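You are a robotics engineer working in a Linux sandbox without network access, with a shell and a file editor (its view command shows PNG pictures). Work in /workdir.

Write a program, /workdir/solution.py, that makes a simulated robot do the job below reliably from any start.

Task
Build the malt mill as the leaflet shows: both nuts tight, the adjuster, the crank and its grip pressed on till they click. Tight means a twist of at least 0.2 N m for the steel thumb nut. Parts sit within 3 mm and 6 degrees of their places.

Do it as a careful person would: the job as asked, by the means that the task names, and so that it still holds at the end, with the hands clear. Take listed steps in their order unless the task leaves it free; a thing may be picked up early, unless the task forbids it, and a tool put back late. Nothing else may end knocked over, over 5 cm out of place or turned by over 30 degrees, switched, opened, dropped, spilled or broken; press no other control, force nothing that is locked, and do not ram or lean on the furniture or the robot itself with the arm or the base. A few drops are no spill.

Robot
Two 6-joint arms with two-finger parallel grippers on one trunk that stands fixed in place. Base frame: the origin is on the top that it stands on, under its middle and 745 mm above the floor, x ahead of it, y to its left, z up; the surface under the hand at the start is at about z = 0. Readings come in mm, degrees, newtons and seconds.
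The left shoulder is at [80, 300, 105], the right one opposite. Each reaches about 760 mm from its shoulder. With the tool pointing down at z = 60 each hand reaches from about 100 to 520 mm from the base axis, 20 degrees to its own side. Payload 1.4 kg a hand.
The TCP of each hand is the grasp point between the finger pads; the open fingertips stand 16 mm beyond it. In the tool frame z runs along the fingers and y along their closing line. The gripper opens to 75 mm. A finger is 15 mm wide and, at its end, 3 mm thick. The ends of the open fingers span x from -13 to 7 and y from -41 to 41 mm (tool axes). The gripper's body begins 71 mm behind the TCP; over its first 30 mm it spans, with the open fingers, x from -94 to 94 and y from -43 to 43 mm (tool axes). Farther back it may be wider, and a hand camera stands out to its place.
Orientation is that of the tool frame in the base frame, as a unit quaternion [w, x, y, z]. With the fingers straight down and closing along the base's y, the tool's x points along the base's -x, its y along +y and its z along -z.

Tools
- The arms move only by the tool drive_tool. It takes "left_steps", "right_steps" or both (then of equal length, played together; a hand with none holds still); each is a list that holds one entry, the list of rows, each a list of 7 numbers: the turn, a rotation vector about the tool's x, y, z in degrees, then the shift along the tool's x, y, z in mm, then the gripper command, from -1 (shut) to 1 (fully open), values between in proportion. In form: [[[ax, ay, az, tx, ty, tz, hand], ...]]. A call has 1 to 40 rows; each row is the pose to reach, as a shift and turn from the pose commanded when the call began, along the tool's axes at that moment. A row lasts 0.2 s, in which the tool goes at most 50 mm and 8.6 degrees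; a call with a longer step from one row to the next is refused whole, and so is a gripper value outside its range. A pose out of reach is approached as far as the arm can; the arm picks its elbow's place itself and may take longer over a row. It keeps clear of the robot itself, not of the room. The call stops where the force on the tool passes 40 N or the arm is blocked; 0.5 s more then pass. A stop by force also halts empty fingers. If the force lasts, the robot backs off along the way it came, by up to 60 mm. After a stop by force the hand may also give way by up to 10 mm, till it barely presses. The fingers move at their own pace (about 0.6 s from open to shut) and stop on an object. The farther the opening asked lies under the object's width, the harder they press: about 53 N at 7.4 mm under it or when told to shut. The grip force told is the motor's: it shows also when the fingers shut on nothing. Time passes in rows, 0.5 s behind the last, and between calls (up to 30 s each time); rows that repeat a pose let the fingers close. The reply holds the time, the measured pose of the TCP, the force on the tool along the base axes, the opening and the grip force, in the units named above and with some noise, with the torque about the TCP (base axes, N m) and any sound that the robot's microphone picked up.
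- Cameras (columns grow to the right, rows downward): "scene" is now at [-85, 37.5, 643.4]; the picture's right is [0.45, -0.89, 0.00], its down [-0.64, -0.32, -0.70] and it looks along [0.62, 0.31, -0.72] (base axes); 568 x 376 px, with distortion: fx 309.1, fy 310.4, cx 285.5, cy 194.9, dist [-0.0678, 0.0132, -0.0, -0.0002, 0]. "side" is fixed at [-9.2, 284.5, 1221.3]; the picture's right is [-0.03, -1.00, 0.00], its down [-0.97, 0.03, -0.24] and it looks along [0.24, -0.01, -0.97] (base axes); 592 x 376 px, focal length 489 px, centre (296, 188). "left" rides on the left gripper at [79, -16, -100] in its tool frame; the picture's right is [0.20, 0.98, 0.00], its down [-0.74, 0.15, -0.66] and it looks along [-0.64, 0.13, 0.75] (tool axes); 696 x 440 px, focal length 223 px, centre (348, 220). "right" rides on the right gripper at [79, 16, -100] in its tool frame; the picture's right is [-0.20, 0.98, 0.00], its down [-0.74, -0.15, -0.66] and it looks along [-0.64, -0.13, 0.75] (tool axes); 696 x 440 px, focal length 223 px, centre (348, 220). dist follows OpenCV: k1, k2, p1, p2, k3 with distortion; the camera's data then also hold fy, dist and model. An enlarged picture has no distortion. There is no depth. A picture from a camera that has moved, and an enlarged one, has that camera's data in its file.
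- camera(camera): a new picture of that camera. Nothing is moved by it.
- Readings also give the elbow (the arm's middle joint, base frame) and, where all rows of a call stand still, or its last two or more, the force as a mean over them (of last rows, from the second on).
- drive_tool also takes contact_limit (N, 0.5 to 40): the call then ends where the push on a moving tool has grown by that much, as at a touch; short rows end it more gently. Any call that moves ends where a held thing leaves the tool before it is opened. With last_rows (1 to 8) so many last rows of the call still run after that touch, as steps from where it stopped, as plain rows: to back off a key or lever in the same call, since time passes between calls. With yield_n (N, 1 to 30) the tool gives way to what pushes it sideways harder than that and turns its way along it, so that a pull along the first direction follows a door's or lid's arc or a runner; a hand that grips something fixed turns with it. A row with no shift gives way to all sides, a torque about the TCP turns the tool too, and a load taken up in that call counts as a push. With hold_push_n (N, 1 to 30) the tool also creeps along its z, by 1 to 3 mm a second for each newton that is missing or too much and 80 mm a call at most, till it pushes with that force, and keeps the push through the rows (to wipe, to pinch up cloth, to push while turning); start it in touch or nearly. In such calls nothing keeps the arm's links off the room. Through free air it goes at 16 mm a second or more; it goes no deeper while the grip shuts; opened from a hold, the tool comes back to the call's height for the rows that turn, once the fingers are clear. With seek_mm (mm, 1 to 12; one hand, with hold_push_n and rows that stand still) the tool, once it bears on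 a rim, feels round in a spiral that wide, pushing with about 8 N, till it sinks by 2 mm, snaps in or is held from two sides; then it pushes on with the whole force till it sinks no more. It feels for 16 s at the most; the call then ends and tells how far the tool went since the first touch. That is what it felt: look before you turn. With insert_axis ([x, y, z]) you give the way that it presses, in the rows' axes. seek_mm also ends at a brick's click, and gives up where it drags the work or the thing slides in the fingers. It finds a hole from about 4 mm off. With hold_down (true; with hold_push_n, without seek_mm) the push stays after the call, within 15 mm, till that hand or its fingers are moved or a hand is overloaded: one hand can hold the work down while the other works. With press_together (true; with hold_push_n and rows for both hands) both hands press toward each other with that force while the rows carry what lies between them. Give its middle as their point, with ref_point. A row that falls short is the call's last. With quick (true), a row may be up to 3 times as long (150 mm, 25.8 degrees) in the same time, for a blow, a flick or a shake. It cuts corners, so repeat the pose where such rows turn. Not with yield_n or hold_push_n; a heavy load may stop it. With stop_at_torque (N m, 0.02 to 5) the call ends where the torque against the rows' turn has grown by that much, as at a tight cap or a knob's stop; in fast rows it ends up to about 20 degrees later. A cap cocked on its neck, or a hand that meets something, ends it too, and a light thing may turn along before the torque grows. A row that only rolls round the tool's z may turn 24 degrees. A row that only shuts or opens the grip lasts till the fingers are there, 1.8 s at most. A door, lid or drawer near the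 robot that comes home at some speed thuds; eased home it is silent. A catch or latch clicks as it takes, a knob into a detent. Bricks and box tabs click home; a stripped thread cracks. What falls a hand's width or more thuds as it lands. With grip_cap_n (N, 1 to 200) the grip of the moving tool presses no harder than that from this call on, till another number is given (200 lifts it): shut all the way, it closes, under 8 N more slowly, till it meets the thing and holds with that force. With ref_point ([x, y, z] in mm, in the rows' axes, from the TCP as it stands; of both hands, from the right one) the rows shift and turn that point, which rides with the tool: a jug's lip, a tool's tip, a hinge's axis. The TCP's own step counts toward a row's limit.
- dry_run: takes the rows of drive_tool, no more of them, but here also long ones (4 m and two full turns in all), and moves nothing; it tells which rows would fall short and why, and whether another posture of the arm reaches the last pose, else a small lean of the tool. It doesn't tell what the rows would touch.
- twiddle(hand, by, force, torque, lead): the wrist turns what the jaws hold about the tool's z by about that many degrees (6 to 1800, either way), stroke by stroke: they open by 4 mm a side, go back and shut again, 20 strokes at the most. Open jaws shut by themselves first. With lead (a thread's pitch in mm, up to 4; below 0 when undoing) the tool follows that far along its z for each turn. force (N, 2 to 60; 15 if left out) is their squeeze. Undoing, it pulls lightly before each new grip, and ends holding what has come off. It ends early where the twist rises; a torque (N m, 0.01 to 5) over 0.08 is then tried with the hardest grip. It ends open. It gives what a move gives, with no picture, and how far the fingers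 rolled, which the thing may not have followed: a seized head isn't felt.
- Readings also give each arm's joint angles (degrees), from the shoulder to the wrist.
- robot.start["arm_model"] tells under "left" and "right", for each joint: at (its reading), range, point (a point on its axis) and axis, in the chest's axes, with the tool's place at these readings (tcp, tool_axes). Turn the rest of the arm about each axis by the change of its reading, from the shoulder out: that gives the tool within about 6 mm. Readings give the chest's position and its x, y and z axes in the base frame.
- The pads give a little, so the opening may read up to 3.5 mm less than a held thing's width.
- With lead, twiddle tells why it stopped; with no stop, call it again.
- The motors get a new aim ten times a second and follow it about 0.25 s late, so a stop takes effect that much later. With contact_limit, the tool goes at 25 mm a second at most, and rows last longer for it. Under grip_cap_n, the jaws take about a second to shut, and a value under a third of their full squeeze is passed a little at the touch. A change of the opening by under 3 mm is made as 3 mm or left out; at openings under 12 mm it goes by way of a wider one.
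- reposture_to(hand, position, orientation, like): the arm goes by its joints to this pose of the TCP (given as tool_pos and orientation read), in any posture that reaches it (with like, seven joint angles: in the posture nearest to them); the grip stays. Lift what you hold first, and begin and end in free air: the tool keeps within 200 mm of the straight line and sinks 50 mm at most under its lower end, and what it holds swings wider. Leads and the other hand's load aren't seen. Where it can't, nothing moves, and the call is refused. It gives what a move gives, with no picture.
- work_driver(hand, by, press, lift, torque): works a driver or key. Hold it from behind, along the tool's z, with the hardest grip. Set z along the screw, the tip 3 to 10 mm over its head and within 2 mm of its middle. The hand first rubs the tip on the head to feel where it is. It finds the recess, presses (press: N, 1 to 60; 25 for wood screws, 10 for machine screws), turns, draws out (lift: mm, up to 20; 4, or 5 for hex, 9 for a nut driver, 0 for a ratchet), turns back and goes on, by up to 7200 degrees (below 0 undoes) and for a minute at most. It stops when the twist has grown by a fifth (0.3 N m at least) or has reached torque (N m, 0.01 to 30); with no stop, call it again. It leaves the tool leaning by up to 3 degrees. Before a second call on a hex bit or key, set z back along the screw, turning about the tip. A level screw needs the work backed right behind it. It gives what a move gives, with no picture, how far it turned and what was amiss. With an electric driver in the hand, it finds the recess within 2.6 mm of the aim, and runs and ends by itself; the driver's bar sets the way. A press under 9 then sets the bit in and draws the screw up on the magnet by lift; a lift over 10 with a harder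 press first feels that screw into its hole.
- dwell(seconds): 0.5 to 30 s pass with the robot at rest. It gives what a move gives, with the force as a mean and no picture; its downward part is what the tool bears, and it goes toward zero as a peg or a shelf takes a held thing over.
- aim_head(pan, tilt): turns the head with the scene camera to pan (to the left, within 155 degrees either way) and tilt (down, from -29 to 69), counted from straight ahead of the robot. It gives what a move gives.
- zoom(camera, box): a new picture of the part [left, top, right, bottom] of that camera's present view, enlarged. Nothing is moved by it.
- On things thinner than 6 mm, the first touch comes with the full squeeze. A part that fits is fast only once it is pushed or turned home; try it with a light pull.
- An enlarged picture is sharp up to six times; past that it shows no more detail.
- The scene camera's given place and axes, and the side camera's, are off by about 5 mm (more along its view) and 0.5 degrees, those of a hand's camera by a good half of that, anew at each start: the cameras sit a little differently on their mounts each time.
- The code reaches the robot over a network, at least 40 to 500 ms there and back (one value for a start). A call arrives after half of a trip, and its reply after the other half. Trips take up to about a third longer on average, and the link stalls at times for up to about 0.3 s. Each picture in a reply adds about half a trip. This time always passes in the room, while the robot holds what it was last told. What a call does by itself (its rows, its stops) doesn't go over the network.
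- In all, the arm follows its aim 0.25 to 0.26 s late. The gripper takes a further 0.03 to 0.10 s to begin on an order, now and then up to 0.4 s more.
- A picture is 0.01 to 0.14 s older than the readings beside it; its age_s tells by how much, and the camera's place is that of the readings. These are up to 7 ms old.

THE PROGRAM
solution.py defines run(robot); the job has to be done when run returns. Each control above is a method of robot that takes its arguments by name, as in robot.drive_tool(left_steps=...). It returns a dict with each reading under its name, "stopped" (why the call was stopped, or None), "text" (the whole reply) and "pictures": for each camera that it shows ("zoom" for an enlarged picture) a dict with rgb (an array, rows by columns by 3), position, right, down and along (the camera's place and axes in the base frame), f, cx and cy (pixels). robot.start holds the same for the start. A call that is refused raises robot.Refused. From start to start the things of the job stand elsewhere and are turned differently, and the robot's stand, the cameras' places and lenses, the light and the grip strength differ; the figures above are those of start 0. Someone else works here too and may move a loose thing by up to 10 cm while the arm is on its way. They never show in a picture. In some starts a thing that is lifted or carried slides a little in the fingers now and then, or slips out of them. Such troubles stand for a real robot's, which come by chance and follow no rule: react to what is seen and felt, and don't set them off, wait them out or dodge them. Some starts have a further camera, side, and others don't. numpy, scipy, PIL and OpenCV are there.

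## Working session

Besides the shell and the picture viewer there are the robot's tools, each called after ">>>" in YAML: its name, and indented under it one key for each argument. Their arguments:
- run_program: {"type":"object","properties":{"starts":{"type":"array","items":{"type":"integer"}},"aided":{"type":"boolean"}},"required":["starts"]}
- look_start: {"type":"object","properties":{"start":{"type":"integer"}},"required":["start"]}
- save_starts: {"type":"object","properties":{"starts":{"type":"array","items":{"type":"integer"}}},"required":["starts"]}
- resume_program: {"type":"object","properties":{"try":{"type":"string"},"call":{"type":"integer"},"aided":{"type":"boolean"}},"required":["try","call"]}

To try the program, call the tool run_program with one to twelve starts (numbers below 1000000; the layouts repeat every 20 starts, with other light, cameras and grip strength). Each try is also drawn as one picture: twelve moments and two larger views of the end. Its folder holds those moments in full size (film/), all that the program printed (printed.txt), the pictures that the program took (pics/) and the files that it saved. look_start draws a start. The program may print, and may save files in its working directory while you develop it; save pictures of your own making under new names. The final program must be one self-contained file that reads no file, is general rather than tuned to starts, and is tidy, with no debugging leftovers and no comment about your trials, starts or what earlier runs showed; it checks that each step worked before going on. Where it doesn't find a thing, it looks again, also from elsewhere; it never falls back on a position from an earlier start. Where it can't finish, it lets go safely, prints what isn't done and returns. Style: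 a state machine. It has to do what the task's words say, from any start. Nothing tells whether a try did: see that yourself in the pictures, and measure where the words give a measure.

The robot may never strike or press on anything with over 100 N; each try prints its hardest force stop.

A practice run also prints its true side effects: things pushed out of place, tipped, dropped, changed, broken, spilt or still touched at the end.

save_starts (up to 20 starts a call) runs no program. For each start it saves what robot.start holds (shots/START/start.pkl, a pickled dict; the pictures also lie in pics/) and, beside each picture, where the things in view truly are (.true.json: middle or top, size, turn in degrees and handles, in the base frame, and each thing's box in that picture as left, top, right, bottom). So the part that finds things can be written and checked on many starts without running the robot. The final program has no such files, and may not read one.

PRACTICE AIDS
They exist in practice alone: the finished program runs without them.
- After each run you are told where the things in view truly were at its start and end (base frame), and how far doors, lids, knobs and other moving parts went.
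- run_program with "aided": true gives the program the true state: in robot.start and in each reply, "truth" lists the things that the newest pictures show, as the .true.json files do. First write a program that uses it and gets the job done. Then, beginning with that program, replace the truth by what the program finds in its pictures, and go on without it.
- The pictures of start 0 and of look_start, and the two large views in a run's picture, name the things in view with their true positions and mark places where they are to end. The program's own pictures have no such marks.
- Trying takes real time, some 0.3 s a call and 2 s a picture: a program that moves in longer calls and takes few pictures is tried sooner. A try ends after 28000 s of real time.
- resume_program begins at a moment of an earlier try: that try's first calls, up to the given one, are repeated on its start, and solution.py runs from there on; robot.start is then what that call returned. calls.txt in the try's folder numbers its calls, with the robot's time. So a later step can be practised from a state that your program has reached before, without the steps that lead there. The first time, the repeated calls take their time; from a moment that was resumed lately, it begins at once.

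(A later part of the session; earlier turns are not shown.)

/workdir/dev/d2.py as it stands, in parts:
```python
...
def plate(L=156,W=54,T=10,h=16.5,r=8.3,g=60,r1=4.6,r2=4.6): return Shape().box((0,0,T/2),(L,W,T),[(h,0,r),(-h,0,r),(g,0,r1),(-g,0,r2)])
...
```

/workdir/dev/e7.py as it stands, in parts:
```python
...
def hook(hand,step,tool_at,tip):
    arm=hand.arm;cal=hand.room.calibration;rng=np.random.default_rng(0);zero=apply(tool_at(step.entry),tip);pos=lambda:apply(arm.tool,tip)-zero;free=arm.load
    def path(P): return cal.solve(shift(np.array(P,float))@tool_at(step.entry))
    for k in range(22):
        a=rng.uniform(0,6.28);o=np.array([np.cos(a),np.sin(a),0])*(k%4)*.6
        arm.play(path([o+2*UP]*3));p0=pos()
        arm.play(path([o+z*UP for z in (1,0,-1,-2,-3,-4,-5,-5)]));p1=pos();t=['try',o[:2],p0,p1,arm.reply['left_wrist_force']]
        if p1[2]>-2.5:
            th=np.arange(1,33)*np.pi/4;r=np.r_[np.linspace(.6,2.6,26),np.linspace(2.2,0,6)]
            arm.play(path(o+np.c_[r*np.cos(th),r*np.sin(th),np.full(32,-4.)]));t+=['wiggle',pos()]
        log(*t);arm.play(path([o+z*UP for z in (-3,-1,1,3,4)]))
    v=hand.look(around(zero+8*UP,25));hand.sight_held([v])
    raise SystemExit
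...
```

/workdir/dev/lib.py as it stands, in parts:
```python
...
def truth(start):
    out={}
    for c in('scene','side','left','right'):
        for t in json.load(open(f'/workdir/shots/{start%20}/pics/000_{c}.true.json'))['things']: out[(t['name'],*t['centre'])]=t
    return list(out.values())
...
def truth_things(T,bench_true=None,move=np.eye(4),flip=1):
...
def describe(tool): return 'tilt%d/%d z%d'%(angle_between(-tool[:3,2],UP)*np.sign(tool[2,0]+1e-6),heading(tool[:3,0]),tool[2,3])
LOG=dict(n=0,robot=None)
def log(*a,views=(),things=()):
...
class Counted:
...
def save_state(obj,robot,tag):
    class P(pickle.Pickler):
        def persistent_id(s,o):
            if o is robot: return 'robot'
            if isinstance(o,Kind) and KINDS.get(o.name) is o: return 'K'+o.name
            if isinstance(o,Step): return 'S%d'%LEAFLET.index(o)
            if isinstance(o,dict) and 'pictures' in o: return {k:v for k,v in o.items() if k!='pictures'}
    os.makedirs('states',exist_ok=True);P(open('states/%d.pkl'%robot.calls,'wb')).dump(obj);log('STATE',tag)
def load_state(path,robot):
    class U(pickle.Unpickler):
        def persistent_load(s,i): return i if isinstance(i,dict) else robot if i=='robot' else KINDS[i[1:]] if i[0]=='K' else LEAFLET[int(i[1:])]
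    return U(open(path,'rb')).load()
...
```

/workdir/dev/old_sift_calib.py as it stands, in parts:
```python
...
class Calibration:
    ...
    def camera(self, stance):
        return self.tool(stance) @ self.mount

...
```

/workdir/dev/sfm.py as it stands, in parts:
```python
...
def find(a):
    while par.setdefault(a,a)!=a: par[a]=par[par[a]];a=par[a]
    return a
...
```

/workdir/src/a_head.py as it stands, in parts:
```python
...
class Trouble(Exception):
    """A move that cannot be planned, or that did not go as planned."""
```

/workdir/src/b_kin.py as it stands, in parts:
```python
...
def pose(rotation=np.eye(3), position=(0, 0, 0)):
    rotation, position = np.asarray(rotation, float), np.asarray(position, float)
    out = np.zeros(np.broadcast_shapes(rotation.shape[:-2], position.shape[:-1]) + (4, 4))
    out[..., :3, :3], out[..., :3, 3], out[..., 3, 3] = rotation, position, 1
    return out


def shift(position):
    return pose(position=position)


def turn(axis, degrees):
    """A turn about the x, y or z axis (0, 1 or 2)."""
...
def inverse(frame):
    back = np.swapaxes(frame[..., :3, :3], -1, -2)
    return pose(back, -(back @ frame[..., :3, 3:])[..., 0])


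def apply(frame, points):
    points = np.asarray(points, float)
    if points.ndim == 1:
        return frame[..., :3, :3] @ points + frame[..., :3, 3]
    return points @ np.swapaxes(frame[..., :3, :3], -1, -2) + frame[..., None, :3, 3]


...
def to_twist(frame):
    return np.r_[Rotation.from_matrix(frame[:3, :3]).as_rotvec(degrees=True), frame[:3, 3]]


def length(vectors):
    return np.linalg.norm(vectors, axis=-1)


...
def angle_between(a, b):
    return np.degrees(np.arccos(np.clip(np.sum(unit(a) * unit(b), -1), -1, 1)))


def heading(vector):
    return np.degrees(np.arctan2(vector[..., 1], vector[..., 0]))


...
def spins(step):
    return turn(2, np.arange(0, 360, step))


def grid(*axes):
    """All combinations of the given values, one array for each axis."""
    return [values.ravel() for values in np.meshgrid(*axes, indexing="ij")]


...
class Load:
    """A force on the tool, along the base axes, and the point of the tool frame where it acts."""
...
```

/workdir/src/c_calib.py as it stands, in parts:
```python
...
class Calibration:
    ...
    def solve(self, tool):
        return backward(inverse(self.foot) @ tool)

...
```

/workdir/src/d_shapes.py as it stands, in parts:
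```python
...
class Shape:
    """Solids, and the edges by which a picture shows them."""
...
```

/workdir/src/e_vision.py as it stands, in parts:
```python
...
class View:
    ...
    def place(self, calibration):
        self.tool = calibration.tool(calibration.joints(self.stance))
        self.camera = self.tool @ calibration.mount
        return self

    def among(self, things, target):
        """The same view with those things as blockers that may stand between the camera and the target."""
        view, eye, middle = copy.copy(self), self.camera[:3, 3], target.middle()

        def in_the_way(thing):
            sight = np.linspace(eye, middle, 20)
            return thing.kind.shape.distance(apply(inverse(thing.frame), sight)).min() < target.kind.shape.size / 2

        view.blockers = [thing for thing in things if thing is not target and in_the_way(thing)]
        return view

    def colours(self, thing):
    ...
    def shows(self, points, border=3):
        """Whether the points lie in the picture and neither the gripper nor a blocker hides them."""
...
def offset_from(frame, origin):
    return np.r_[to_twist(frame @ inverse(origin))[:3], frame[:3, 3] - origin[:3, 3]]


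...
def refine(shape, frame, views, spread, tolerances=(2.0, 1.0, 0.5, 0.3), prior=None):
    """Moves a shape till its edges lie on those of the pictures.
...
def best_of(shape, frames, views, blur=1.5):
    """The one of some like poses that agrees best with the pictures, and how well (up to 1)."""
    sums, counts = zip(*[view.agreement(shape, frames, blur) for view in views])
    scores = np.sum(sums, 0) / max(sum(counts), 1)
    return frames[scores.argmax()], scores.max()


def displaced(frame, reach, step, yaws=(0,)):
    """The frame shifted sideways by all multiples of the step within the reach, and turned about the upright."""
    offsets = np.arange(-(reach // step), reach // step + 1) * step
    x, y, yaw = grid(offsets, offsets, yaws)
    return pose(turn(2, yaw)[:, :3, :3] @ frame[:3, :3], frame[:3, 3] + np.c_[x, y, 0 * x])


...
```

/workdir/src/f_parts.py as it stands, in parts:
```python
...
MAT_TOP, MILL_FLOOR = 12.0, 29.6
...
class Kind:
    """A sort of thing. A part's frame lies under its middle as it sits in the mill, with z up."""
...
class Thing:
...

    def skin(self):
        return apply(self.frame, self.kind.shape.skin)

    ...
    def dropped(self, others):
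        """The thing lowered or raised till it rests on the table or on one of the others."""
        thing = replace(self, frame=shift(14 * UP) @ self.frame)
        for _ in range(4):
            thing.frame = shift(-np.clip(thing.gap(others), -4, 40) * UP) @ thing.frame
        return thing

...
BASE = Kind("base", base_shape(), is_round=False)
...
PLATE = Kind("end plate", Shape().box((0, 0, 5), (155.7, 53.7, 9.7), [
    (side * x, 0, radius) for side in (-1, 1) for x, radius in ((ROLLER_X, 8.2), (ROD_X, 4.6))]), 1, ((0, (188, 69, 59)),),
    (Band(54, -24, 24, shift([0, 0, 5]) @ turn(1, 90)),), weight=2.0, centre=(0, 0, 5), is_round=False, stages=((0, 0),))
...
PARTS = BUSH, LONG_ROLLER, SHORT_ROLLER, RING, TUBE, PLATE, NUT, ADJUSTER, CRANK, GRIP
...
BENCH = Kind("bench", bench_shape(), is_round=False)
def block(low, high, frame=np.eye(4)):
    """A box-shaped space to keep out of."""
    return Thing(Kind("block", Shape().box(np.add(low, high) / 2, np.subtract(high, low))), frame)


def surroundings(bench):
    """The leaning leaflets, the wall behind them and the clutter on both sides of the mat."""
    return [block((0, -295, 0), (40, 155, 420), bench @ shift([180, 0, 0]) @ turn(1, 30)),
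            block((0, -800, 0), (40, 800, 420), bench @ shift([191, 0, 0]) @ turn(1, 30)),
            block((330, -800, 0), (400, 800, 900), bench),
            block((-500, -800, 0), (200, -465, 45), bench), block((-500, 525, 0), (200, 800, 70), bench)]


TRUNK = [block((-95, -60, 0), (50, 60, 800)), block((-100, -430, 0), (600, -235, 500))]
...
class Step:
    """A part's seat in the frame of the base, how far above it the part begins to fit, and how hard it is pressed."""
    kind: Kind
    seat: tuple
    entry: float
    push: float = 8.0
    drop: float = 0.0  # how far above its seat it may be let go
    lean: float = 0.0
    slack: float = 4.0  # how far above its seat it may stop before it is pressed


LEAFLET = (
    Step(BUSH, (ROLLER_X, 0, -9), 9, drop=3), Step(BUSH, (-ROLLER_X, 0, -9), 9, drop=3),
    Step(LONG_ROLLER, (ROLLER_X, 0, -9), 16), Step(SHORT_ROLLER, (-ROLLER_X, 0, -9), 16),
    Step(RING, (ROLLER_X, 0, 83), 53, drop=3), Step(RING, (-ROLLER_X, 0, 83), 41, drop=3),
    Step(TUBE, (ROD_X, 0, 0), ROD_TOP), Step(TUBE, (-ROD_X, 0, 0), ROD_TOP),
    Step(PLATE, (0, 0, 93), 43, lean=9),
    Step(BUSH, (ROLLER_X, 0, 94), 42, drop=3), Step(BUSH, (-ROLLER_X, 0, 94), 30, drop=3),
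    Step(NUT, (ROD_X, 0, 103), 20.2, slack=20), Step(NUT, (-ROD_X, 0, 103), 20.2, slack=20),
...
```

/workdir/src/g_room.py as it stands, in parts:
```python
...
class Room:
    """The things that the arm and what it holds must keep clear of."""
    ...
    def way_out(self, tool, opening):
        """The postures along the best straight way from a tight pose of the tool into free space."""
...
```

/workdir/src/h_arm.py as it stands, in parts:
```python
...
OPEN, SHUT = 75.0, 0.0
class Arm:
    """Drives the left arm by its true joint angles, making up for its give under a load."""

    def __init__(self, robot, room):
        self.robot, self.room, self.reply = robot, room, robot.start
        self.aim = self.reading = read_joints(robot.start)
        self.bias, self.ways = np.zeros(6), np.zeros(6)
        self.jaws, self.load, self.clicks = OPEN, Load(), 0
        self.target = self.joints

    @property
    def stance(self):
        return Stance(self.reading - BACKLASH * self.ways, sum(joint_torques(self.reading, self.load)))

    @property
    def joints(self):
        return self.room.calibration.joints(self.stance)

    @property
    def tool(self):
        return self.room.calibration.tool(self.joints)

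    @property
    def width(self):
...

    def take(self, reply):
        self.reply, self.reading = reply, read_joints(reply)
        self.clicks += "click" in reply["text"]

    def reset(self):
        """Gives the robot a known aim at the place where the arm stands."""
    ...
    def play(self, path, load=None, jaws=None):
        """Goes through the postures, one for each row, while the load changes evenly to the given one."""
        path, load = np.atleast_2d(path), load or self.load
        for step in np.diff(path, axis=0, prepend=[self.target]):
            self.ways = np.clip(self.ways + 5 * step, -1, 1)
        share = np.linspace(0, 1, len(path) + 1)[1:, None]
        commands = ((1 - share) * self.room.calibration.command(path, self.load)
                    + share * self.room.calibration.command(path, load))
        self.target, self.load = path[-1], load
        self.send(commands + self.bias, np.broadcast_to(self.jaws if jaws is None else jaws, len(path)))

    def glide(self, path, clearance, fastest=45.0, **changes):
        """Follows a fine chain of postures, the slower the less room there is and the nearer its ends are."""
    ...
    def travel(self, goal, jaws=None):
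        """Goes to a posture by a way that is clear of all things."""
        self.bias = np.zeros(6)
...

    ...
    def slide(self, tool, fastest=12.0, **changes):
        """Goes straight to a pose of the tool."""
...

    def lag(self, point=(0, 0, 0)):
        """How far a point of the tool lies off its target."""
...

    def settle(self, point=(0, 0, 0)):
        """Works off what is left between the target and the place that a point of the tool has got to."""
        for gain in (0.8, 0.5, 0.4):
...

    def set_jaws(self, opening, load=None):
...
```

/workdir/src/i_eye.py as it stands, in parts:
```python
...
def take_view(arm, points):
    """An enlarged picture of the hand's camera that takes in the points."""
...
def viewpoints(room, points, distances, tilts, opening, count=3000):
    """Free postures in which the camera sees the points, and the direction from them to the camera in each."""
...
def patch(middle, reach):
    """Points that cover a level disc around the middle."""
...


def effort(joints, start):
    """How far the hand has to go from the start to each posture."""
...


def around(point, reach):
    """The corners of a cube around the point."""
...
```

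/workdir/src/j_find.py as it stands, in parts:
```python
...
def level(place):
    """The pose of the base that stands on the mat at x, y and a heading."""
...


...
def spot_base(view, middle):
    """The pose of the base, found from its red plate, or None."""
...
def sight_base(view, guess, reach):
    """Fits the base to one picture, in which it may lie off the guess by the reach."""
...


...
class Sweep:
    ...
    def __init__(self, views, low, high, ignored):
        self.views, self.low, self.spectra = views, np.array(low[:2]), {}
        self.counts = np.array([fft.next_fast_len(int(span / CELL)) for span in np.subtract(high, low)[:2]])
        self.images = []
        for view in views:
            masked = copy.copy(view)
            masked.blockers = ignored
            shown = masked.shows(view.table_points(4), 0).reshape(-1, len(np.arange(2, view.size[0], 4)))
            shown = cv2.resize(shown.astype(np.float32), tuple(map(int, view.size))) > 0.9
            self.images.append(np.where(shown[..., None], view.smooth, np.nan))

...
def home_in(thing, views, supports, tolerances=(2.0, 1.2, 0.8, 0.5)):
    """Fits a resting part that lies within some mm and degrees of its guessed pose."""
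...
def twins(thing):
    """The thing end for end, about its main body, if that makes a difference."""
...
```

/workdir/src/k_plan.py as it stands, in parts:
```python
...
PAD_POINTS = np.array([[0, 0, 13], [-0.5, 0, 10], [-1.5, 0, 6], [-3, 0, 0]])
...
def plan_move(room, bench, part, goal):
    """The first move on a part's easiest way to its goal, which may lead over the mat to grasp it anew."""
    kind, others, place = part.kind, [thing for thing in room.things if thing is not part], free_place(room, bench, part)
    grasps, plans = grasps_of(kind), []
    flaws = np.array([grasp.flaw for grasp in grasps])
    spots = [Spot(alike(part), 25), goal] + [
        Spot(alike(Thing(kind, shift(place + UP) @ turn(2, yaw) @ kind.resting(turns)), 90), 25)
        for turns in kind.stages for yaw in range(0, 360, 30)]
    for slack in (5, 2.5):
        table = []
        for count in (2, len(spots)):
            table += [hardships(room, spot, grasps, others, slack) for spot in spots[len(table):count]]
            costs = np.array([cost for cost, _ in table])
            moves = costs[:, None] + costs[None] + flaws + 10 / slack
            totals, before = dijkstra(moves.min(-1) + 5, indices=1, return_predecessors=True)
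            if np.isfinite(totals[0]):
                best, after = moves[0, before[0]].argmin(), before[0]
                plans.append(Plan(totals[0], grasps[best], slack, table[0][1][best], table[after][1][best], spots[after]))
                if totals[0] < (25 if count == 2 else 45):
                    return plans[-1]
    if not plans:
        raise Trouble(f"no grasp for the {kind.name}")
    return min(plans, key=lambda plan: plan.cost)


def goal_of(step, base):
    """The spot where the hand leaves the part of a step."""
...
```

View /tmp/a.png

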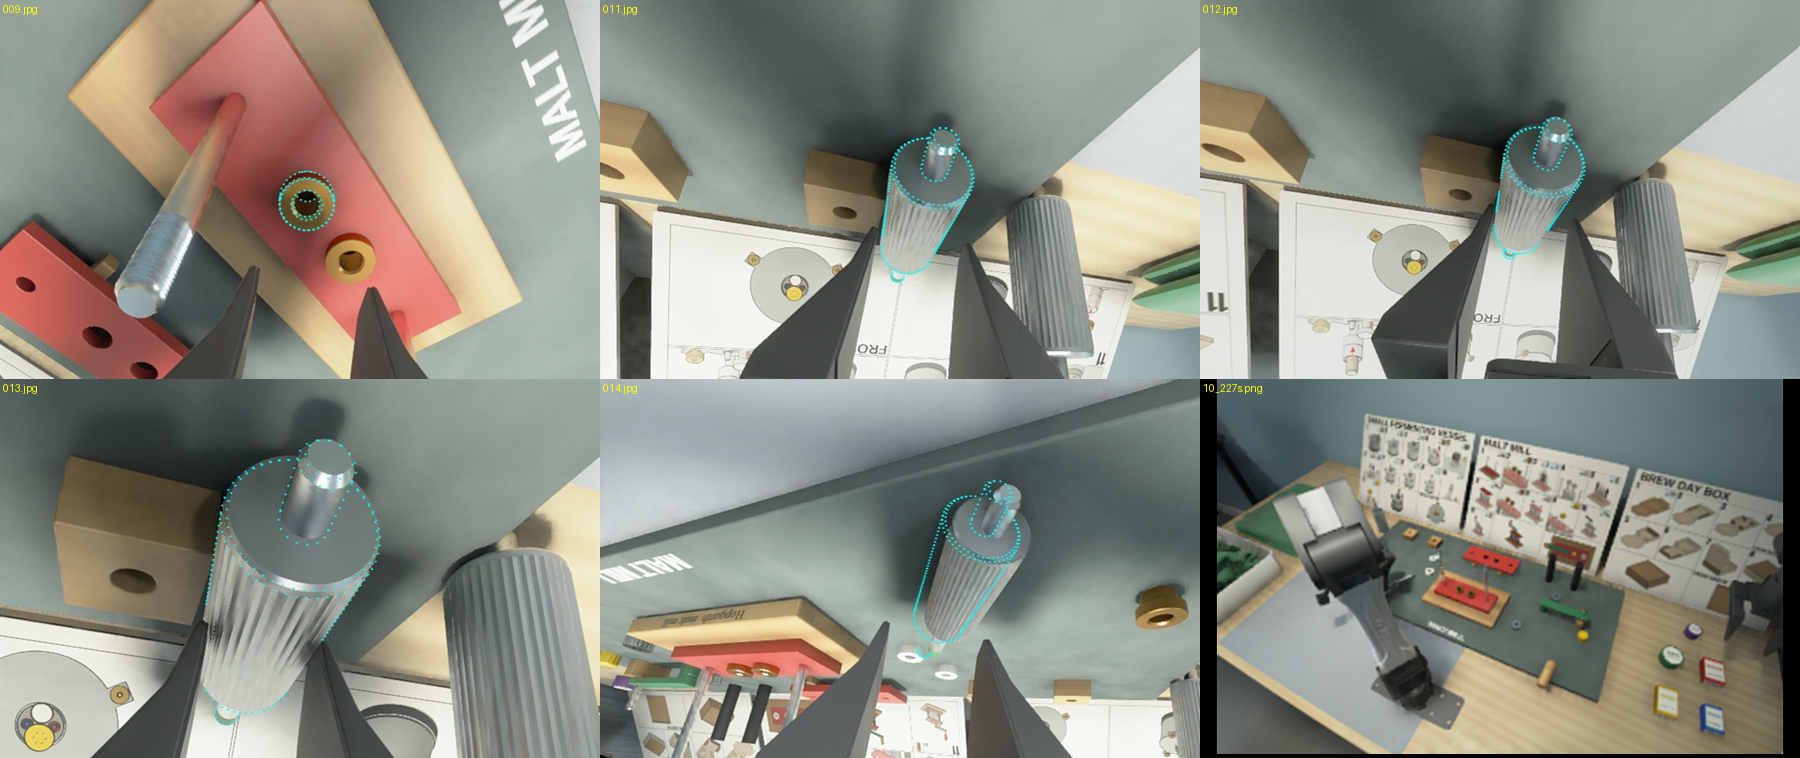

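```bash
cd /workdir && cat > src/l_hand.py <<'EOF'


# ---------------------------------------------------------------- looking closely

def spread_along(frame, deviations):
    """The covariance of a twist whose standard deviations are given along the axes of a frame."""
    axes = np.kron(np.eye(2), frame[:3, :3])
    return axes @ np.diag(np.square(deviations, dtype=float)) @ axes.T


def refit(thing, views, spread, pivot=None):
    """The thing's pose after it is moved onto its edges in the views, about the pivot, and the support for that."""
    pivot = thing.kind.middle if pivot is None else pivot
    fit = refine(Shape().add(thing.kind.shape, -pivot), thing.frame @ shift(pivot), views, spread,
                 (1.5, 1.0, 0.6, 0.3, 0.2))
    return fit.frame @ shift(-pivot), fit.support


class Mill:
    """The base and the parts that sit on it."""

    def __init__(self, base):
        self.base, self.parts = base, []

    def whole(self):
        shape = Shape().add(BASE.shape, np.zeros(3))
        for part in self.parts:
            if part.kind.is_round or part.kind is PLATE:
                shape.add(part.kind.shape, apply(inverse(self.base.frame), part.frame[:3, 3]))
        return Thing(Kind("mill", shape), self.base.frame)

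    def move_to(self, frame):
        move = level([*frame[:2, 3], heading(frame[:3, 0])]) @ inverse(self.base.frame)
        for thing in (self.base, *self.parts):
            thing.frame = move @ thing.frame

    def sight(self, views, blockers):
        """Corrects the mill's place, and returns how it lies off that as seen from where the hand is now."""
        whole, views = self.whole(), [view.behind(blockers) for view in views]
        whole.frame = best_of(whole.kind.shape, displaced(whole.frame, 4, 1, (-1.5, 0, 1.5)), views[:1], 1.5)[0]
        frame, support = refit(whole, views, [0.3, 0.3, 1, 2, 2, 1], 40 * UP)
        log("mill", support, offset_from(frame, self.base.frame), views=views, things=[Thing(whole.kind, frame)])
        if support < 0.25:
            raise Trouble("the mill is not where it was")
        self.move_to(frame)
        return frame @ inverse(self.base.frame)


# ---------------------------------------------------------------- the skills of the hand

PECKS = [(0, 0, 0)] * 3 + [*apply(spins(60), [1.3, 0, 0])[[0, 3, 1, 4, 2, 5]], (0, 0, 0), *apply(spins(36), [2.4, 0, 0])]


class Hand:
    """Takes, carries and fits parts, guided by its camera."""

    def __init__(self, arm):
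        self.arm, self.room, self.grasp = arm, arm.room, None

    def carried(self):
        """The held part, where it is in the room."""
        return Thing(self.room.held.kind, self.arm.tool @ self.room.held.frame)

    def look(self, points):
        return take_view(self.arm, points)

    def look_from(self, points, distances, tilts, apart_from=()):
        """Goes to a near viewpoint, unlike those of some views, and takes a picture of the points."""
        postures, ways = viewpoints(self.room, points, distances, tilts, self.arm.width, 6000)
        if not len(postures):
            postures, ways = viewpoints(self.room, points, (150, 350), (0, 70), self.arm.width, 9000)
        if not len(postures):
            raise Trouble("no place to look from")
        costs = effort(postures, self.arm.target)
        for view in apart_from:
            costs += 12 * np.maximum(35 - angle_between(ways, view.camera[:3, 3] - points.mean(0)), 0)
        self.arm.travel(postures[costs.argmin()])
        return self.look(points)

    def follow(self, path, fastest=10.0):
        self.arm.glide(path, np.full(len(path), FAR), fastest)

    def back_off(self):
        self.follow(self.room.way_out(self.room.calibration.tool(self.arm.target), self.arm.width))

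    def come_in(self, tool, opening=None):
        """Goes to a tight pose of the tool by its best straight way in."""
        path = self.room.way_out(tool, opening or self.arm.width)
        self.arm.travel(path[-1], opening)
        self.follow(path[::-1], 6)

    def sight(self, part, views):
        """Takes one more picture of a resting part and corrects its pose."""
        views.append(self.look(part.surround(6)).among(self.room.things, part))
        frame = best_of(part.kind.shape, displaced(part.frame, 4, 1), views[-1:], 1)[0]
        free = 2 if abs(frame[2, 2]) < 0.99 else 0.3
        frame, support = refit(Thing(part.kind, frame), views[-1:], [free, free, 3, 2, 2, 0.6])
        log("sight", part.kind.name, support, offset_from(frame, part.frame), views=views[-1:], things=[Thing(part.kind, frame)])
        if support < 0.2:
            raise Trouble(f"the {part.kind.name} is not where it was")
        part.frame = frame

    def close_in(self, part, plan):
        """Puts the open fingers around a part, looking at it again and again on the way."""
        arm, room, views = self.arm, self.room, []
        part.frame, opening = plan.source, plan.grasp.width + 2 * plan.slack
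        path = room.way_out(part.frame @ plan.grasp.frame, opening)
        away = room.calibration.tool(path[-1])[:3, 3] - room.calibration.tool(path[0])[:3, 3]
        arm.travel(path[-1], opening)
        for share in (0.55, 0, 0, None):
            self.sight(part, views)
            tool = part.frame @ plan.grasp.frame
            miss = length(apply(tool - arm.tool, PAD_POINTS[1]))
            if length((tool - plan.source @ plan.grasp.frame)[:2, 3]) > 4:
                raise Trouble(f"the {part.kind.name} has moved")
            if miss < (2.5 if share is None else 1.2):
                log("miss", to_twist(inverse(arm.tool) @ tool), arm.width)
                return
            if share is not None:
                arm.slide(shift(share * away) @ tool, 5)
                arm.settle()
        raise Trouble(f"the fingers do not get around the {part.kind.name}")

    def take(self, part, plan):
        """Grasps a part as planned and lifts it."""
        arm, room, self.grasp = self.arm, self.room, plan.grasp
        self.close_in(part, plan)
        held = inverse(arm.tool) @ part.frame
        arm.set_jaws(SHUT)
        log("shut", arm.width, arm.reply["left_finger_force"], arm.lag())
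        self.check_hold()
        room.things.remove(part)
        room.held = Thing(part.kind, shift([0, -apply(held @ plan.grasp.frame, PAD_POINTS[1])[1], 0]) @ held)
        arm.play([arm.target] * 2, Load(-part.kind.weight * UP, apply(room.held.frame, part.kind.centre)))
        self.back_off()
        log("lifted", arm.lag(), arm.reply["left_wrist_force"])
        self.sight_held([self.look(self.carried().surround(6))])

    def is_holding(self):
        return self.grasp.width - 4.5 < self.arm.width < self.grasp.width + 2

    def check_hold(self):
        if not self.is_holding():
            raise Trouble("the fingers do not hold the part")

    def sight_held(self, views):
        """Corrects the pose of the part between the fingers, where it may have slid or turned."""
        self.check_hold()
        part, tool, pad = self.carried(), views[-1].tool, PAD_POINTS[1]
        views, pivot = [view.among(self.room.things, part) for view in views], apply(inverse(self.room.held.frame), pad)
        angle, aside, deep = grid(np.arange(-30, 31, 2.5), np.arange(-8, 9), np.arange(-6, 7, 3))
        slips = shift(pad + np.outer(aside, (0.8, 0, 0.6)) + np.outer(deep, (-0.6, 0, 0.8))) @ turn(1, angle) @ shift(-pad)
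        slipped = best_of(part.kind.shape, tool @ slips @ self.room.held.frame, views[:1], 1.2)[0]
        frame, support = refit(part, views, spread_along(tool, [1, 2, 1, 0.7, 0.7, 0.7]), pivot)
        other = refit(Thing(part.kind, slipped), views, spread_along(tool, [2, 4, 2, 2.5, 0.7, 2.5]), pivot)
        if other[1] > support + 0.04:
            frame, support = other
        log("held", support, other[1], offset_from(inverse(tool) @ frame, self.room.held.frame), self.arm.width, views=views, things=[Thing(part.kind, frame)])
        if support < 0.15:
            raise Trouble(f"the {part.kind.name} is not to be seen between the fingers")
        self.room.held.frame = inverse(tool) @ frame

    def line_up(self, mill, mouth):
        """Looks at the held part and at the mill around the mouth of its seat; returns how the mill lies off."""
        wide = self.look(np.concatenate([around(mouth, 50), self.carried().corners()]))
        near = self.look(around(mouth + 8 * UP, 19))
        self.sight_held([wide, near])
        return mill.sight([wide, near], [self.carried()])

    def insert(self, mill, step, plan):
        """Brings the held part over its seat, lines it up by sight and lowers it, trying around where it catches."""
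        arm, room, fix, height = self.arm, self.room, np.eye(4), step.entry + 4
        seat = inverse(mill.base.frame) @ plan.target

        def tool_at(height):
            lift = inverse(plan.target) @ plan.spot.lift(height - step.drop) @ plan.target
            return fix @ mill.base.frame @ seat @ lift @ inverse(room.held.frame)

        def go(heights, offset):
            arm.play(room.calibration.solve(np.array([shift(offset) @ tool_at(h) for h in [*heights, heights[-1]]])))
            log("go", heights[-1], offset, arm.lag(room.held.frame[:3, 3]), arm.push, arm.clicks)
            self.check_hold()
            return heights[-1] + arm.lag(room.held.frame[:3, 3])[2]

        self.come_in(tool_at(height))
        for attempt, offset in enumerate(PECKS):
            if attempt in (0, 2, 9):
                fix = self.line_up(mill, apply(tool_at(height - 4), room.held.frame[:3, 3]))
            go([height], offset)
            arm.settle(room.held.frame[:3, 3])
            aim, reached, idle = height, height, arm.push
            while aim > -6 and reached > 0.5 and (arm.push < idle + 3.5 or reached < aim + 2.5):
                near_mouth = any(-6 < mouth - aim < 4 or 0 < aim - mouth < 12 for mouth in (step.entry, *step.catches, 0))
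                heights = np.linspace(aim, aim - (5 if near_mouth else 12), 5)[1:]
                aim, reached = heights[-1], go(heights, offset)
            if reached < step.slack:
                return reached
            height = min(reached + 3, step.entry + 4)
            go(np.linspace(aim, height, 4)[1:], offset)
        raise Trouble(f"the {step.kind.name} does not go in")

    def press(self, force, point):
        """Presses down at a point of the tool and lets up again; returns how far the point went down."""
        arm, before = self.arm, self.arm.load
        arm.target = arm.joints
        arm.play([arm.target] * int(3 + force / 3), Load(force * UP, point))
        log("press", force, arm.lag(point), arm.reply["left_wrist_force"], arm.clicks)
        sunk, arm.target = -arm.lag(point)[2], arm.joints
        arm.play([arm.target] * 3, before)
        return sunk

    def release(self, opening):
        """Lets go of the held part, first only just, so that it comes to rest; backs off and returns the part."""
        arm, part = self.arm, self.carried()
        arm.target, arm.bias = arm.joints, np.zeros(6)
        arm.play([arm.target] * 8, Load(), min(self.grasp.width + 2.5, opening))
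        arm.set_jaws(opening)
        self.room.held = None
        self.room.things.append(part)
        self.back_off()
        return part

    def put_down(self, plan):
        """Sets the held part on the mat."""
        self.come_in(shift(3 * UP) @ plan.target @ inverse(self.room.held.frame))
        self.sight_held([self.look(self.carried().surround(6))])
        self.arm.slide(shift(-2 * UP) @ plan.target @ inverse(self.room.held.frame), 2)
        log("down", self.arm.lag(), self.arm.push)
        return self.release(self.grasp.width + 2 * plan.slack)
EOF
cat > src/m_builder.py <<'EOF'


# ---------------------------------------------------------------- the job

class State(Enum):
    CALIBRATE = auto()
    SURVEY = auto()
    INSPECT = auto()
    GRASP = auto()
    PUT_DOWN = auto()
    INSERT = auto()
    SCREW = auto()
    PRESS = auto()
    CHECK = auto()
    RECOVER = auto()
    PARK = auto()
    DONE = auto()


class Builder:
    """The state machine: each state is a method that does its work and returns the next state."""

    def __init__(self, robot):
        self.robot, self.room = robot, Room()
        self.arm = Arm(robot, self.room)
        self.hand = Hand(self.arm)
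        self.state, self.done = State.CALIBRATE, 0
        self.mill = self.bench = self.part = self.plan = None

    @property
    def step(self):
        return LEAFLET[self.done]

    @property
    def loose(self):
        return [thing for thing in self.room.things if thing.kind in PARTS and thing not in self.mill.parts]

    def advance(self):
        self.state = getattr(self, self.state.name.lower())()

    def calibrate(self):
        """Finds the mill's base and learns from pictures of it where the hand truly is."""
        arm, room, hand = self.arm, self.room, self.hand
        room.things = [block((100, -250, 0), (700, 950, 170)), block((580, -450, 0), (780, 1050, 600))] + TRUNK
        arm.reset()
        arm.glide(np.linspace(arm.target, arm.target + [0, -13, -7, -2, 0, 0], 10), np.full(10, 20.0), jaws=SHUT)
        view = hand.look_from(patch(np.array([340, 310, 30.0]), 200), (380, 430), (0, 12))
        base = spot_base(view, np.array([340, 310, 30.0]))
        sightings = [(view.stance, inverse(view.camera) @ base)]
        room.calibration, base = calibrate(sightings)
        arm.target = arm.joints
        outline = np.r_[np.stack(grid((-112, 0, 112), (-68, 68), (-20,)), 1), np.stack(grid((-75, 75), (-15, 15), (128,)), 1)]
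        postures, chosen = viewpoints(room, apply(base, outline), (240, 320), (0, 45), SHUT, 8000)[0], [arm.target]
        for _ in range(11):
            chosen.append(postures[np.min([length((postures - c) * [1, 1, 1, 1, 1, 0.6]) for c in chosen], 0).argmax()])
        del chosen[0]
        while chosen:
            arm.travel(chosen.pop(effort(np.array(chosen), arm.target).argmin()))
            view = hand.look(apply(base, outline))
            fit = sight_base(view, base, 36 if len(sightings) < 5 else 9)
            if fit.support > 0.45:
                sightings.append((view.stance, inverse(view.camera) @ fit.frame))
                room.calibration, base = calibrate(sightings)
                arm.target = arm.joints
        log("cal", len(sightings), np.std([offset_from(room.calibration.tool(room.calibration.joints(s)) @ room.calibration.mount @ m, base) for s, m in sightings], 0), room.calibration.errors[0])
        self.mill, self.bench = Mill(Thing(BASE, base)), Thing(BENCH, base @ turn(2, -90) @ shift([45, 0, -MAT_TOP - MILL_FLOOR]))
        room.things = [self.mill.base, self.bench] + surroundings(self.bench.frame) + TRUNK
        return State.SURVEY

    def inspect(self):
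        """Takes a close look at a part for the present step."""
        parts = [part for part in self.loose if part.kind is self.step.kind]
        if not parts:
            return State.SURVEY
        if self.part not in parts:
            self.part = max(parts, key=lambda part: part.frame[2, 2])
        part, views, size = self.part, [], self.step.kind.shape.size
        for tilts in ((0, 25), (30, 50)):
            views.append(self.hand.look_from(part.surround(18), (120 + size / 3, 170 + size / 3), tilts, views))
        others = [thing for thing in self.room.things if thing is not part]
        views = [view.among(others, part) for view in views]
        guess = Thing(part.kind, best_of(part.kind.shape, displaced(part.frame, 16, 2, (-8, -4, 0, 4, 8)), views, 2)[0])
        finds = [home_in(guess, views, others)]
        finds += [home_in(twin.dropped(others), views, others) for twin in twins(finds[0].thing)]
        best = max(finds, key=lambda find: find.score)
        log("inspect", part.kind.name, [find.score * 10 for find in finds], offset_from(best.thing.frame, part.frame), views=views, things=[best.thing])
        if best.score < 0.4:
            self.room.things.remove(part)
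            return State.SURVEY
        part.frame = best.thing.frame
        return State.GRASP

    def grasp(self):
        goal = goal_of(self.step, self.mill.base)
        self.plan = plan_move(self.room, self.bench, self.part, goal)
        log("PLAN", self.done, self.part.kind.name, self.plan.cost, self.plan.grasp.width, self.plan.slack, describe(self.plan.source @ self.plan.grasp.frame), describe(self.plan.target @ self.plan.grasp.frame), self.plan.spot is goal)
        self.hand.take(self.part, self.plan)
        return State.INSERT if self.plan.spot is goal else State.PUT_DOWN

    def put_down(self):
        self.part = self.hand.put_down(self.plan)
        return State.INSPECT

    def insert(self):
        height = self.hand.insert(self.mill, self.step, self.plan)
        if LOG.get("hook"): LOG["hook"](self, height)
        height -= self.hand.press(self.step.push, self.room.held.frame[:3, 3])
        log("height", height)
        self.part = self.hand.release(self.plan.grasp.width + 2 * self.plan.slack)
        return State.CHECK

    def check(self):
        """Looks from the side whether the part sits in its place."""
        part, mill = self.part, self.mill
        part.frame = mill.base.frame @ shift(self.step.seat)
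        wide = self.hand.look_from(around(part.middle(), 55), (150, 220), (45, 70))
        near = self.hand.look(part.surround(8))
        seat = mill.sight([wide, near], [part]) @ mill.base.frame @ shift(self.step.seat)
        views = [view.among(self.room.things, part) for view in (near,)]
        frame = best_of(part.kind.shape, shift(np.outer(np.arange(-2, 21, 0.5), UP)) @ seat, views, 0.7)[0]
        frame, support = refit(Thing(part.kind, frame), views, [1, 1, 1, 0.4, 0.4, 2])
        log("check", support, offset_from(frame, seat), views=views, things=[Thing(part.kind, frame)])
        part.frame = mill.base.frame @ shift(self.step.seat)
        mill.parts.append(part)
        self.done += 1
        return State.INSPECT
EOF
python - <<'EOF'
p='/workdir/src/h_arm.py';s=open(p).read()
s=s.replace('''    def take(self, reply):''','''    @property
    def push(self):
        """The upward force on the tool."""
        return self.reply["left_wrist_force"][2]

    def take(self, reply):''')
s=s.replace('''        path, load = np.atleast_2d(path), load or self.load
''','''        path, load = np.atleast_2d(path), load or self.load
        if np.isnan(path).any():
            raise Trouble("out of reach")
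''')
open(p,'w').write(s)
p='/workdir/src/e_vision.py';s=open(p).read()
s=s.replace('''    def among(self, things, target):
        """The same view with those things as blockers that may stand between the camera and the target."""
        view, eye, middle = copy.copy(self), self.camera[:3, 3], target.middle()
''','''    def behind(self, blockers):
        view = copy.copy(self)
        view.blockers = blockers
        return view

    def among(self, things, target):
        """The same view with those things as blockers that may stand between the camera and the target."""
        eye, middle = self.camera[:3, 3], target.middle()
''').replace('''        view.blockers = [thing for thing in things if thing is not target and in_the_way(thing)]
        return view
''','''        return self.behind([thing for thing in things if thing is not target and in_the_way(thing)])
''')
open(p,'w').write(s)
p='/workdir/src/j_find.py';s=open(p).read()
s=s.replace('''            masked = copy.copy(view)
            masked.blockers = ignored
            shown = masked.shows(''','''            shown = view.behind(ignored).shows(''')
open(p,'w').write(s)
p='/workdir/src/f_parts.py';s=open(p).read()
s=s.replace('''    def skin(self):
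        return apply(self.frame''','''    def surround(self, margin):
        """Points around the thing, a margin away."""
        corners = self.kind.shape.corners
        return apply(self.frame, corners + margin * np.sign(corners - self.kind.middle))

    def skin(self):
        return apply(self.frame''')
s=s.replace('''    lean: float = 0.0
''','''    lean: float = 0.0
    catches: tuple = ()  # further heights at which it may catch
''')
s=s.replace("43, lean=9)","43, lean=9, catches=(31,))").replace("42, drop=3)","42, drop=3, catches=(9,))").replace("30, drop=3)","30, drop=3, catches=(9,))")
open(p,'w').write(s)
p='/workdir/src/k_plan.py';s=open(p).read()
s=s.replace("dijkstra(moves.min(-1) + 5,","dijkstra(moves.min(-1) + 5 + 2 * kind.weight,").replace("if totals[0] < (25 if count == 2 else 45):","if totals[0] - 2 * kind.weight < (25 if count == 2 else 55):")
open(p,'w').write(s)
EOF
cat > dev/h.py <<'EOF'
import sys;sys.path.insert(0,'/workdir/dev')
from lib import *
class Aided(Builder):
    def survey(self):
        if self.mill.parts or self.loose: raise Trouble('lost '+self.step.kind.name)
        T=truth(self.layout);plate=[t for t in T if 'plate' in t['name']][0]['centre']
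        self.room.things+=truth_things(T,move=self.bench.frame@shift([100-plate[0],-plate[1],0]));return State.INSPECT
def run(robot,layout=None,until=16,state=None,cls=Aided,fix=None):
    robot=Counted(robot,int(state.split('/')[-1][:-4]) if state else 0)
    b=load_state('/workdir/runs/'+state,robot) if state else cls(robot)
    b.layout=layout if layout is not None else int(os.getcwd().split('start')[-1])%20
    if fix: fix(b)
    while b.state is not State.DONE and b.done<until:
        b.advance();save_state(b,robot,b.state.name)
EOF
cat > solution.py <<'EOF'
import sys;sys.path.insert(0,'/workdir/dev')
import h
def run(robot): h.run(robot,until=11)
EOF
cd dev && python -c "import h"
```

```text
(no output)
```

>>> run_program:
  starts: [4,10]
  aided: true

```text
start 4: the program crashed; ended at 231 s after 134 calls; force stops 0; side effects: none; picture: runs/018_start4/film.png
truly, at the start (base frame, mm): bronze bush middle [201.0, 704.0, 8.0], turned -104.0 degrees; bronze bush middle [303.0, 452.0, 20.0], turned 117.0 degrees; bronze bush middle [287.0, 676.0, 20.0], turned 103.0 degrees; bronze bush middle [297.0, 633.0, 20.0], turned 64.0 degrees; long drive roller middle [477.0, 645.0, 28.0], turned 97.0 degrees; short idler roller middle [448.0, 699.0, 66.0], turned -28.0 degrees; white thrust ring middle [404.0, 479.0, 17.0], turned 121.0 degrees; black spacer tube middle [470.0, 150.0, 59.0], turned -90.0 degrees; white thrust ring middle [355.0, 460.0, 17.0], turned -68.0 degrees; black spacer tube middle [470.0, 80.0, 59.0], turned -90.0 degrees; red end plate middle [460.0, 320.0, 27.0], turned -90.0 degrees; steel thumb nut middle [292.0, 172.0, 20.0], turned -104.0 degrees; steel thumb nut middle [411.0, 112.0, 20.0], turned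 103.0 degrees; yellow gap adjuster middle [330.0, 20.0, 20.0], turned -143.0 degrees; green crank middle [370.0, 80.0, 46.0], turned 90.0 degrees; wooden crank grip middle [208.0, 70.0, 24.0], turned 176.0 degrees
truly, at the end (base frame, mm): bronze bush middle [315.0, 336.0, 41.0], turned 96.0 degrees; bronze bush middle [315.0, 304.0, 41.0], turned 35.0 degrees; bronze bush middle [287.0, 676.0, 20.0], turned 103.0 degrees; bronze bush middle [228.0, 573.0, 20.0], turned 66.0 degrees; long drive roller middle [478.0, 637.0, 28.0], turned 96.0 degrees; short idler roller middle [448.0, 699.0, 66.0], turned -28.0 degrees; white thrust ring middle [404.0, 479.0, 17.0], turned 121.0 degrees; black spacer tube middle [470.0, 150.0, 59.0], turned -90.0 degrees; white thrust ring middle [355.0, 460.0, 17.0], turned -68.0 degrees; black spacer tube middle [470.0, 80.0, 59.0], turned -90.0 degrees; red end plate middle [460.0, 320.0, 27.0], turned -90.0 degrees; steel thumb nut middle [292.0, 172.0, 20.0], turned -104.0 degrees; steel thumb nut middle [411.0, 112.0, 20.0], turned 103.0 degrees; yellow gap adjuster middle [330.0, 20.0, 20.0], turned -143.0 degrees; green crank middle [370.0, 80.0, 46.0], turned 90.0 degrees; wooden crank grip middle [207.0, 65.0, 23.0], turned -103.0 degrees
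Traceback (most recent call last):
  File "solution.py", line 3, in run
    def run(robot): h.run(robot,until=11)
                    ~~~~~^^^^^^^^^^^^^^^^
  File "/workdir/dev/h.py", line 14, in run
    b.advance();save_state(b,robot,b.state.name)
    ~~~~~~~~~^^
  File "/workdir/src/m_builder.py", line 39, in advance
    self.state = getattr(self, self.state.name.lower())()
                 ~~~~~~~~~~~~~~~~~~~~~~~~~~~~~~~~~~~~~~^^
  File "/workdir/dev/h.py", line 5, in survey
    if self.mill.parts or self.loose: raise Trouble('lost '+self.step.kind.name)
                                      ^^^^^^^^^^^^^^^^^^^^^^^^^^^^^^^^^^^^^^^^^^
lib.Trouble: lost long roller

start 10: the program crashed; ended at 198 s after 116 calls; force stops 0; side effects: none; picture: runs/018_start10/film.png
truly, at the start (base frame, mm): bronze bush middle [262.0, 579.0, 20.0], turned -107.0 degrees; bronze bush middle [368.0, 609.0, 20.0], turned 24.0 degrees; bronze bush middle [232.0, 260.0, 20.0], turned -46.0 degrees; bronze bush middle [238.0, 651.0, 20.0], turned 30.0 degrees; long drive roller middle [482.0, 434.0, 28.0], turned 68.0 degrees; short idler roller middle [363.0, 518.0, 28.0], turned -91.0 degrees; white thrust ring middle [418.0, 674.0, 17.0], turned 139.0 degrees; black spacer tube middle [470.0, 150.0, 59.0], turned -90.0 degrees; white thrust ring middle [382.0, 465.0, 17.0], turned 146.0 degrees; black spacer tube middle [470.0, 80.0, 59.0], turned -90.0 degrees; red end plate middle [460.0, 320.0, 27.0], turned -90.0 degrees; steel thumb nut middle [337.0, 135.0, 20.0], turned 179.0 degrees; steel thumb nut middle [255.0, 135.0, 20.0], turned -15.0 degrees; yellow gap adjuster middle [314.0, 55.0, 20.0], turned -65.0 degrees; green crank middle [413.0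, 95.0, 23.0], turned -80.0 degrees; wooden crank grip middle [151.0, 38.0, 11.0], turned 54.0 degrees
truly, at the end (base frame, mm): bronze bush middle [315.0, 337.0, 41.0], turned -108.0 degrees; bronze bush middle [315.0, 304.0, 41.0], turned -86.0 degrees; bronze bush middle [232.0, 260.0, 20.0], turned -46.0 degrees; bronze bush middle [238.0, 651.0, 20.0], turned 30.0 degrees; long drive roller middle [482.0, 434.0, 28.0], turned 68.0 degrees; short idler roller middle [363.0, 518.0, 28.0], turned -91.0 degrees; white thrust ring middle [418.0, 674.0, 17.0], turned 139.0 degrees; black spacer tube middle [470.0, 150.0, 59.0], turned -90.0 degrees; white thrust ring middle [382.0, 465.0, 17.0], turned 146.0 degrees; black spacer tube middle [470.0, 80.0, 59.0], turned -90.0 degrees; red end plate middle [460.0, 320.0, 27.0], turned -90.0 degrees; steel thumb nut middle [337.0, 135.0, 20.0], turned 178.0 degrees; steel thumb nut middle [255.0, 135.0, 20.0], turned -16.0 degrees; yellow gap adjuster middle [314.0, 55.0, 20.0], turned -65.0 degrees; green crank middle [413.0, 95.0, 23.0], turned -80.0 degrees; wooden crank grip middle [151.0, 38.0, 11.0], turned 54.0 degrees
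Traceback (most recent call last):
  File "solution.py", line 3, in run
    def run(robot): h.run(robot,until=11)
                    ~~~~~^^^^^^^^^^^^^^^^
  File "/workdir/dev/h.py", line 14, in run
    b.advance();save_state(b,robot,b.state.name)
    ~~~~~~~~~^^
  File "/workdir/src/m_builder.py", line 39, in advance
    self.state = getattr(self, self.state.name.lower())()
                 ~~~~~~~~~~~~~~~~~~~~~~~~~~~~~~~~~~~~~~^^
  File "/workdir/dev/h.py", line 5, in survey
    if self.mill.parts or self.loose: raise Trouble('lost '+self.step.kind.name)
                                      ^^^^^^^^^^^^^^^^^^^^^^^^^^^^^^^^^^^^^^^^^^
lib.Trouble: lost long roller
```

```bash
cd /workdir/runs/ && cat 018_start4/log.txt | tr -s ' ' | grep -v STATE | cut -c1-110
```

```text
cal 12 [0.1 0.1 0.1 0.2 0.4 0.6] [ 0. 0.3 0. 0.5 -1. 1.3] @26
inspect bush [9.7 4.3] [-0.1 -0.9 0. -0.5 0.2 1.5] #1 #2 @30
PLAN 0 bush 16.64 22 5 tilt0/-62 z26 tilt0/137 z60 True @30
sight bush 0.51 [ 0.3 0.3 0.3 1.7 -0.3 1.4] #3 @32
sight bush 0.57 [ 0.2 0.2 0.2 -0.4 -0.5 0.4] #4 @35
sight bush 0.56 [ 0.1 0.1 0.1 -0.1 0.1 -0.2] #5 @37
miss [-0.2 -0.1 -0. 0.4 0.3 0.2] 32.00 @37
shut 21.10 58.00 [ 0.4 0.7 -0.3] @38
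lifted [ 0.1 0.2 -2.6] [-0.9 -0.2 -0.4] @40
held 0.57 0.58 [-0. -0.4 0. -0.3 0. 0.2] 21.10 #6 @41
held 0.59 0.59 [-0.1 0.4 -0. 0.2 0. -0.2] 21.10 #7 #8 @45
mill 0.59 [ 0. 0. 0. -0.4 -0.1 0.5] #9 #10 @45
go 13 (0, 0, 0) [ 0.8 -0.3 1.6] 0.60 0 @46
go 8.00 (0, 0, 0) [ 1.1 -0.4 2.8] 1.50 0 @50
go 3.00 (0, 0, 0) [ 1. -0.3 7.6] 7.70 0 @51
go 13.00 (0, 0, 0) [ 0.2 -0.1 -1.8] -0.40 0 @52
go 13 (0, 0, 0) [ 0.3 -0.1 -1.8] -1.10 0 @53
go 8.00 (0, 0, 0) [ 0.9 -0.2 2.9] 1.30 0 @56
go 3.00 (0, 0, 0) [ 1. -0.4 7.8] 5.30 0 @57
go 13.00 (0, 0, 0) [ 0.1 -0.3 0.2] -0.80 0 @58
held 0.62 0.61 [-0.1 -0.3 0. -0.1 0. 0. ] 21.10 #11 #12 @60
mill 0.60 [ 0. 0. 0.1 -0. 0.4 0.5] #13 #14 @60
go 13 (0, 0, 0) [ 0.4 -0.3 0.6] -0.40 0 @61
go 8.00 (0, 0, 0) [0.9 0.5 2.8] 2.70 0 @63
go 3.00 (0, 0, 0) [1. 0.6 7.6] 4.80 0 @64
go 13.00 (0, 0, 0) [-0.2 0.5 0.8] -0.40 0 @65
go 13 [1.3 0. 0. ] [-0.9 0.7 1.2] -0.50 0 @66
go 8.00 [1.3 0. 0. ] [1.1 0.4 2.8] 2.30 0 @68
go 3.00 [1.3 0. 0. ] [1.2 0.7 7.6] 5.70 0 @69
go 13.00 [1.3 0. 0. ] [-0.5 -0.4 -0.6] -1.10 0 @70
go 13 [-1.3 0. 0. ] [ 2.1 -0.4 -0.6] 0.20 0 @71
go 8.00 [-1.3 0. 0. ] [-1. -0.2 2.7] 1.50 0 @75
go 3.00 [-1.3 0. 0. ] [-1.1 -0.1 7.5] 5.50 0 @76
go 13.00 [-1.3 0. 0. ] [-1.9 0.4 0.6] -0.80 0 @77
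go 13 [0.7 1.1 0. ] [-2.1 -1. 0.3] -0.80 0 @78
go 8.00 [0.7 1.1 0. ] [1.1 1.1 2.9] 2.20 0 @80
go 3.00 [0.7 1.1 0. ] [1.3 1. 7.7] 6.10 0 @81
go 13.00 [0.7 1.1 0. ] [-0.6 1. -1.2] 0.60 0 @82
go 13 [-0.7 -1.1 0. ] [ 0.2 3.4 -1. ] 0.30 0 @83
go 8.00 [-0.7 -1.1 0. ] [-0.3 0.1 2.7] 0.60 0 @85
go 3.00 [-0.7 -1.1 0. ] [-0.2 0.6 3.3] 0.40 0 @86
go -2.00 [-0.7 -1.1 0. ] [-0. 0.5 3.3] 0.60 0 @87
go -7.00 [-0.7 -1.1 0. ] [0.1 0.7 8.1] 5.40 0 @88
press 8.00 [-0.1 -0.2 0.1] [-0.3 0.7 8.1] 0 @89
height 1.21 @90
mill 0.53 [ 0. -0.3 -0.2 -0.1 -0. 0.1] #15 #16 @96
check 0.56 [ 0.3 -0.6 0. -0.1 -0.4 0.6] #17 @96
inspect bush [10.3 3.7] [ 0.6 -0.4 0. -0.6 0.4 0.9] #18 #19 @100
PLAN 1 bush 16.37 22 5 tilt0/-57 z37 tilt0/-138 z60 True @100
sight bush 0.53 [ 0.1 0.2 0.3 1. -1.2 1. ] #20 @102
sight bush 0.56 [-0. 0.1 0.2 -0.1 -0.1 0.3] #21 @105
sight bush 0.59 [-0.1 0.1 0.1 0.1 -0. -0.2] #22 @108
miss [-0.1 -0.1 -0. -0.5 -0.3 -0.1] 32.20 @108
shut 21.00 58.20 [ 0.1 -0.1 -0.3] @109
lifted [-1.3 -0.8 -4.3] [-0.4 -0.5 0. ] @111
held 0.63 0.63 [-0.1 -0.1 -0. -0.2 0.1 0.3] 21.00 #23 @112
held 0.58 0.57 [-0.3 0.4 0. -0. 0.2 0.3] 21.00 #24 #25 @116
mill 0.67 [-0. -0.1 0.1 0.1 -0.3 0.5] #26 #27 @116
go 13 (0, 0, 0) [0.2 1.6 0.6] -0.30 0 @117
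go 8.00 (0, 0, 0) [-0.3 -0.3 0.3] -0.50 0 @119
go 3.00 (0, 0, 0) [-0.3 -0.6 0.9] -0.40 0 @120
go -2.00 (0, 0, 0) [-0.1 -0. 2.8] 2.30 0 @121
go -7.00 (0, 0, 0) [ 0. -0. 7.6] 7.00 0 @122
press 8.00 [-0.3 0. 0.3] [ 1.4 0.5 10.1] 0 @123
height 0.90 @124
mill 0.51 [-0.2 0.1 -0.1 -0.2 0.2 0.2] #28 #29 @130
check 0.59 [ 0.5 -0.6 0. -0.2 0.2 0.5] #30 @130
inspect long roller [1.2 0.9] [-10.5 -2. 8.2 -12.1 6.3 -4.6] #31 #32 @134
```

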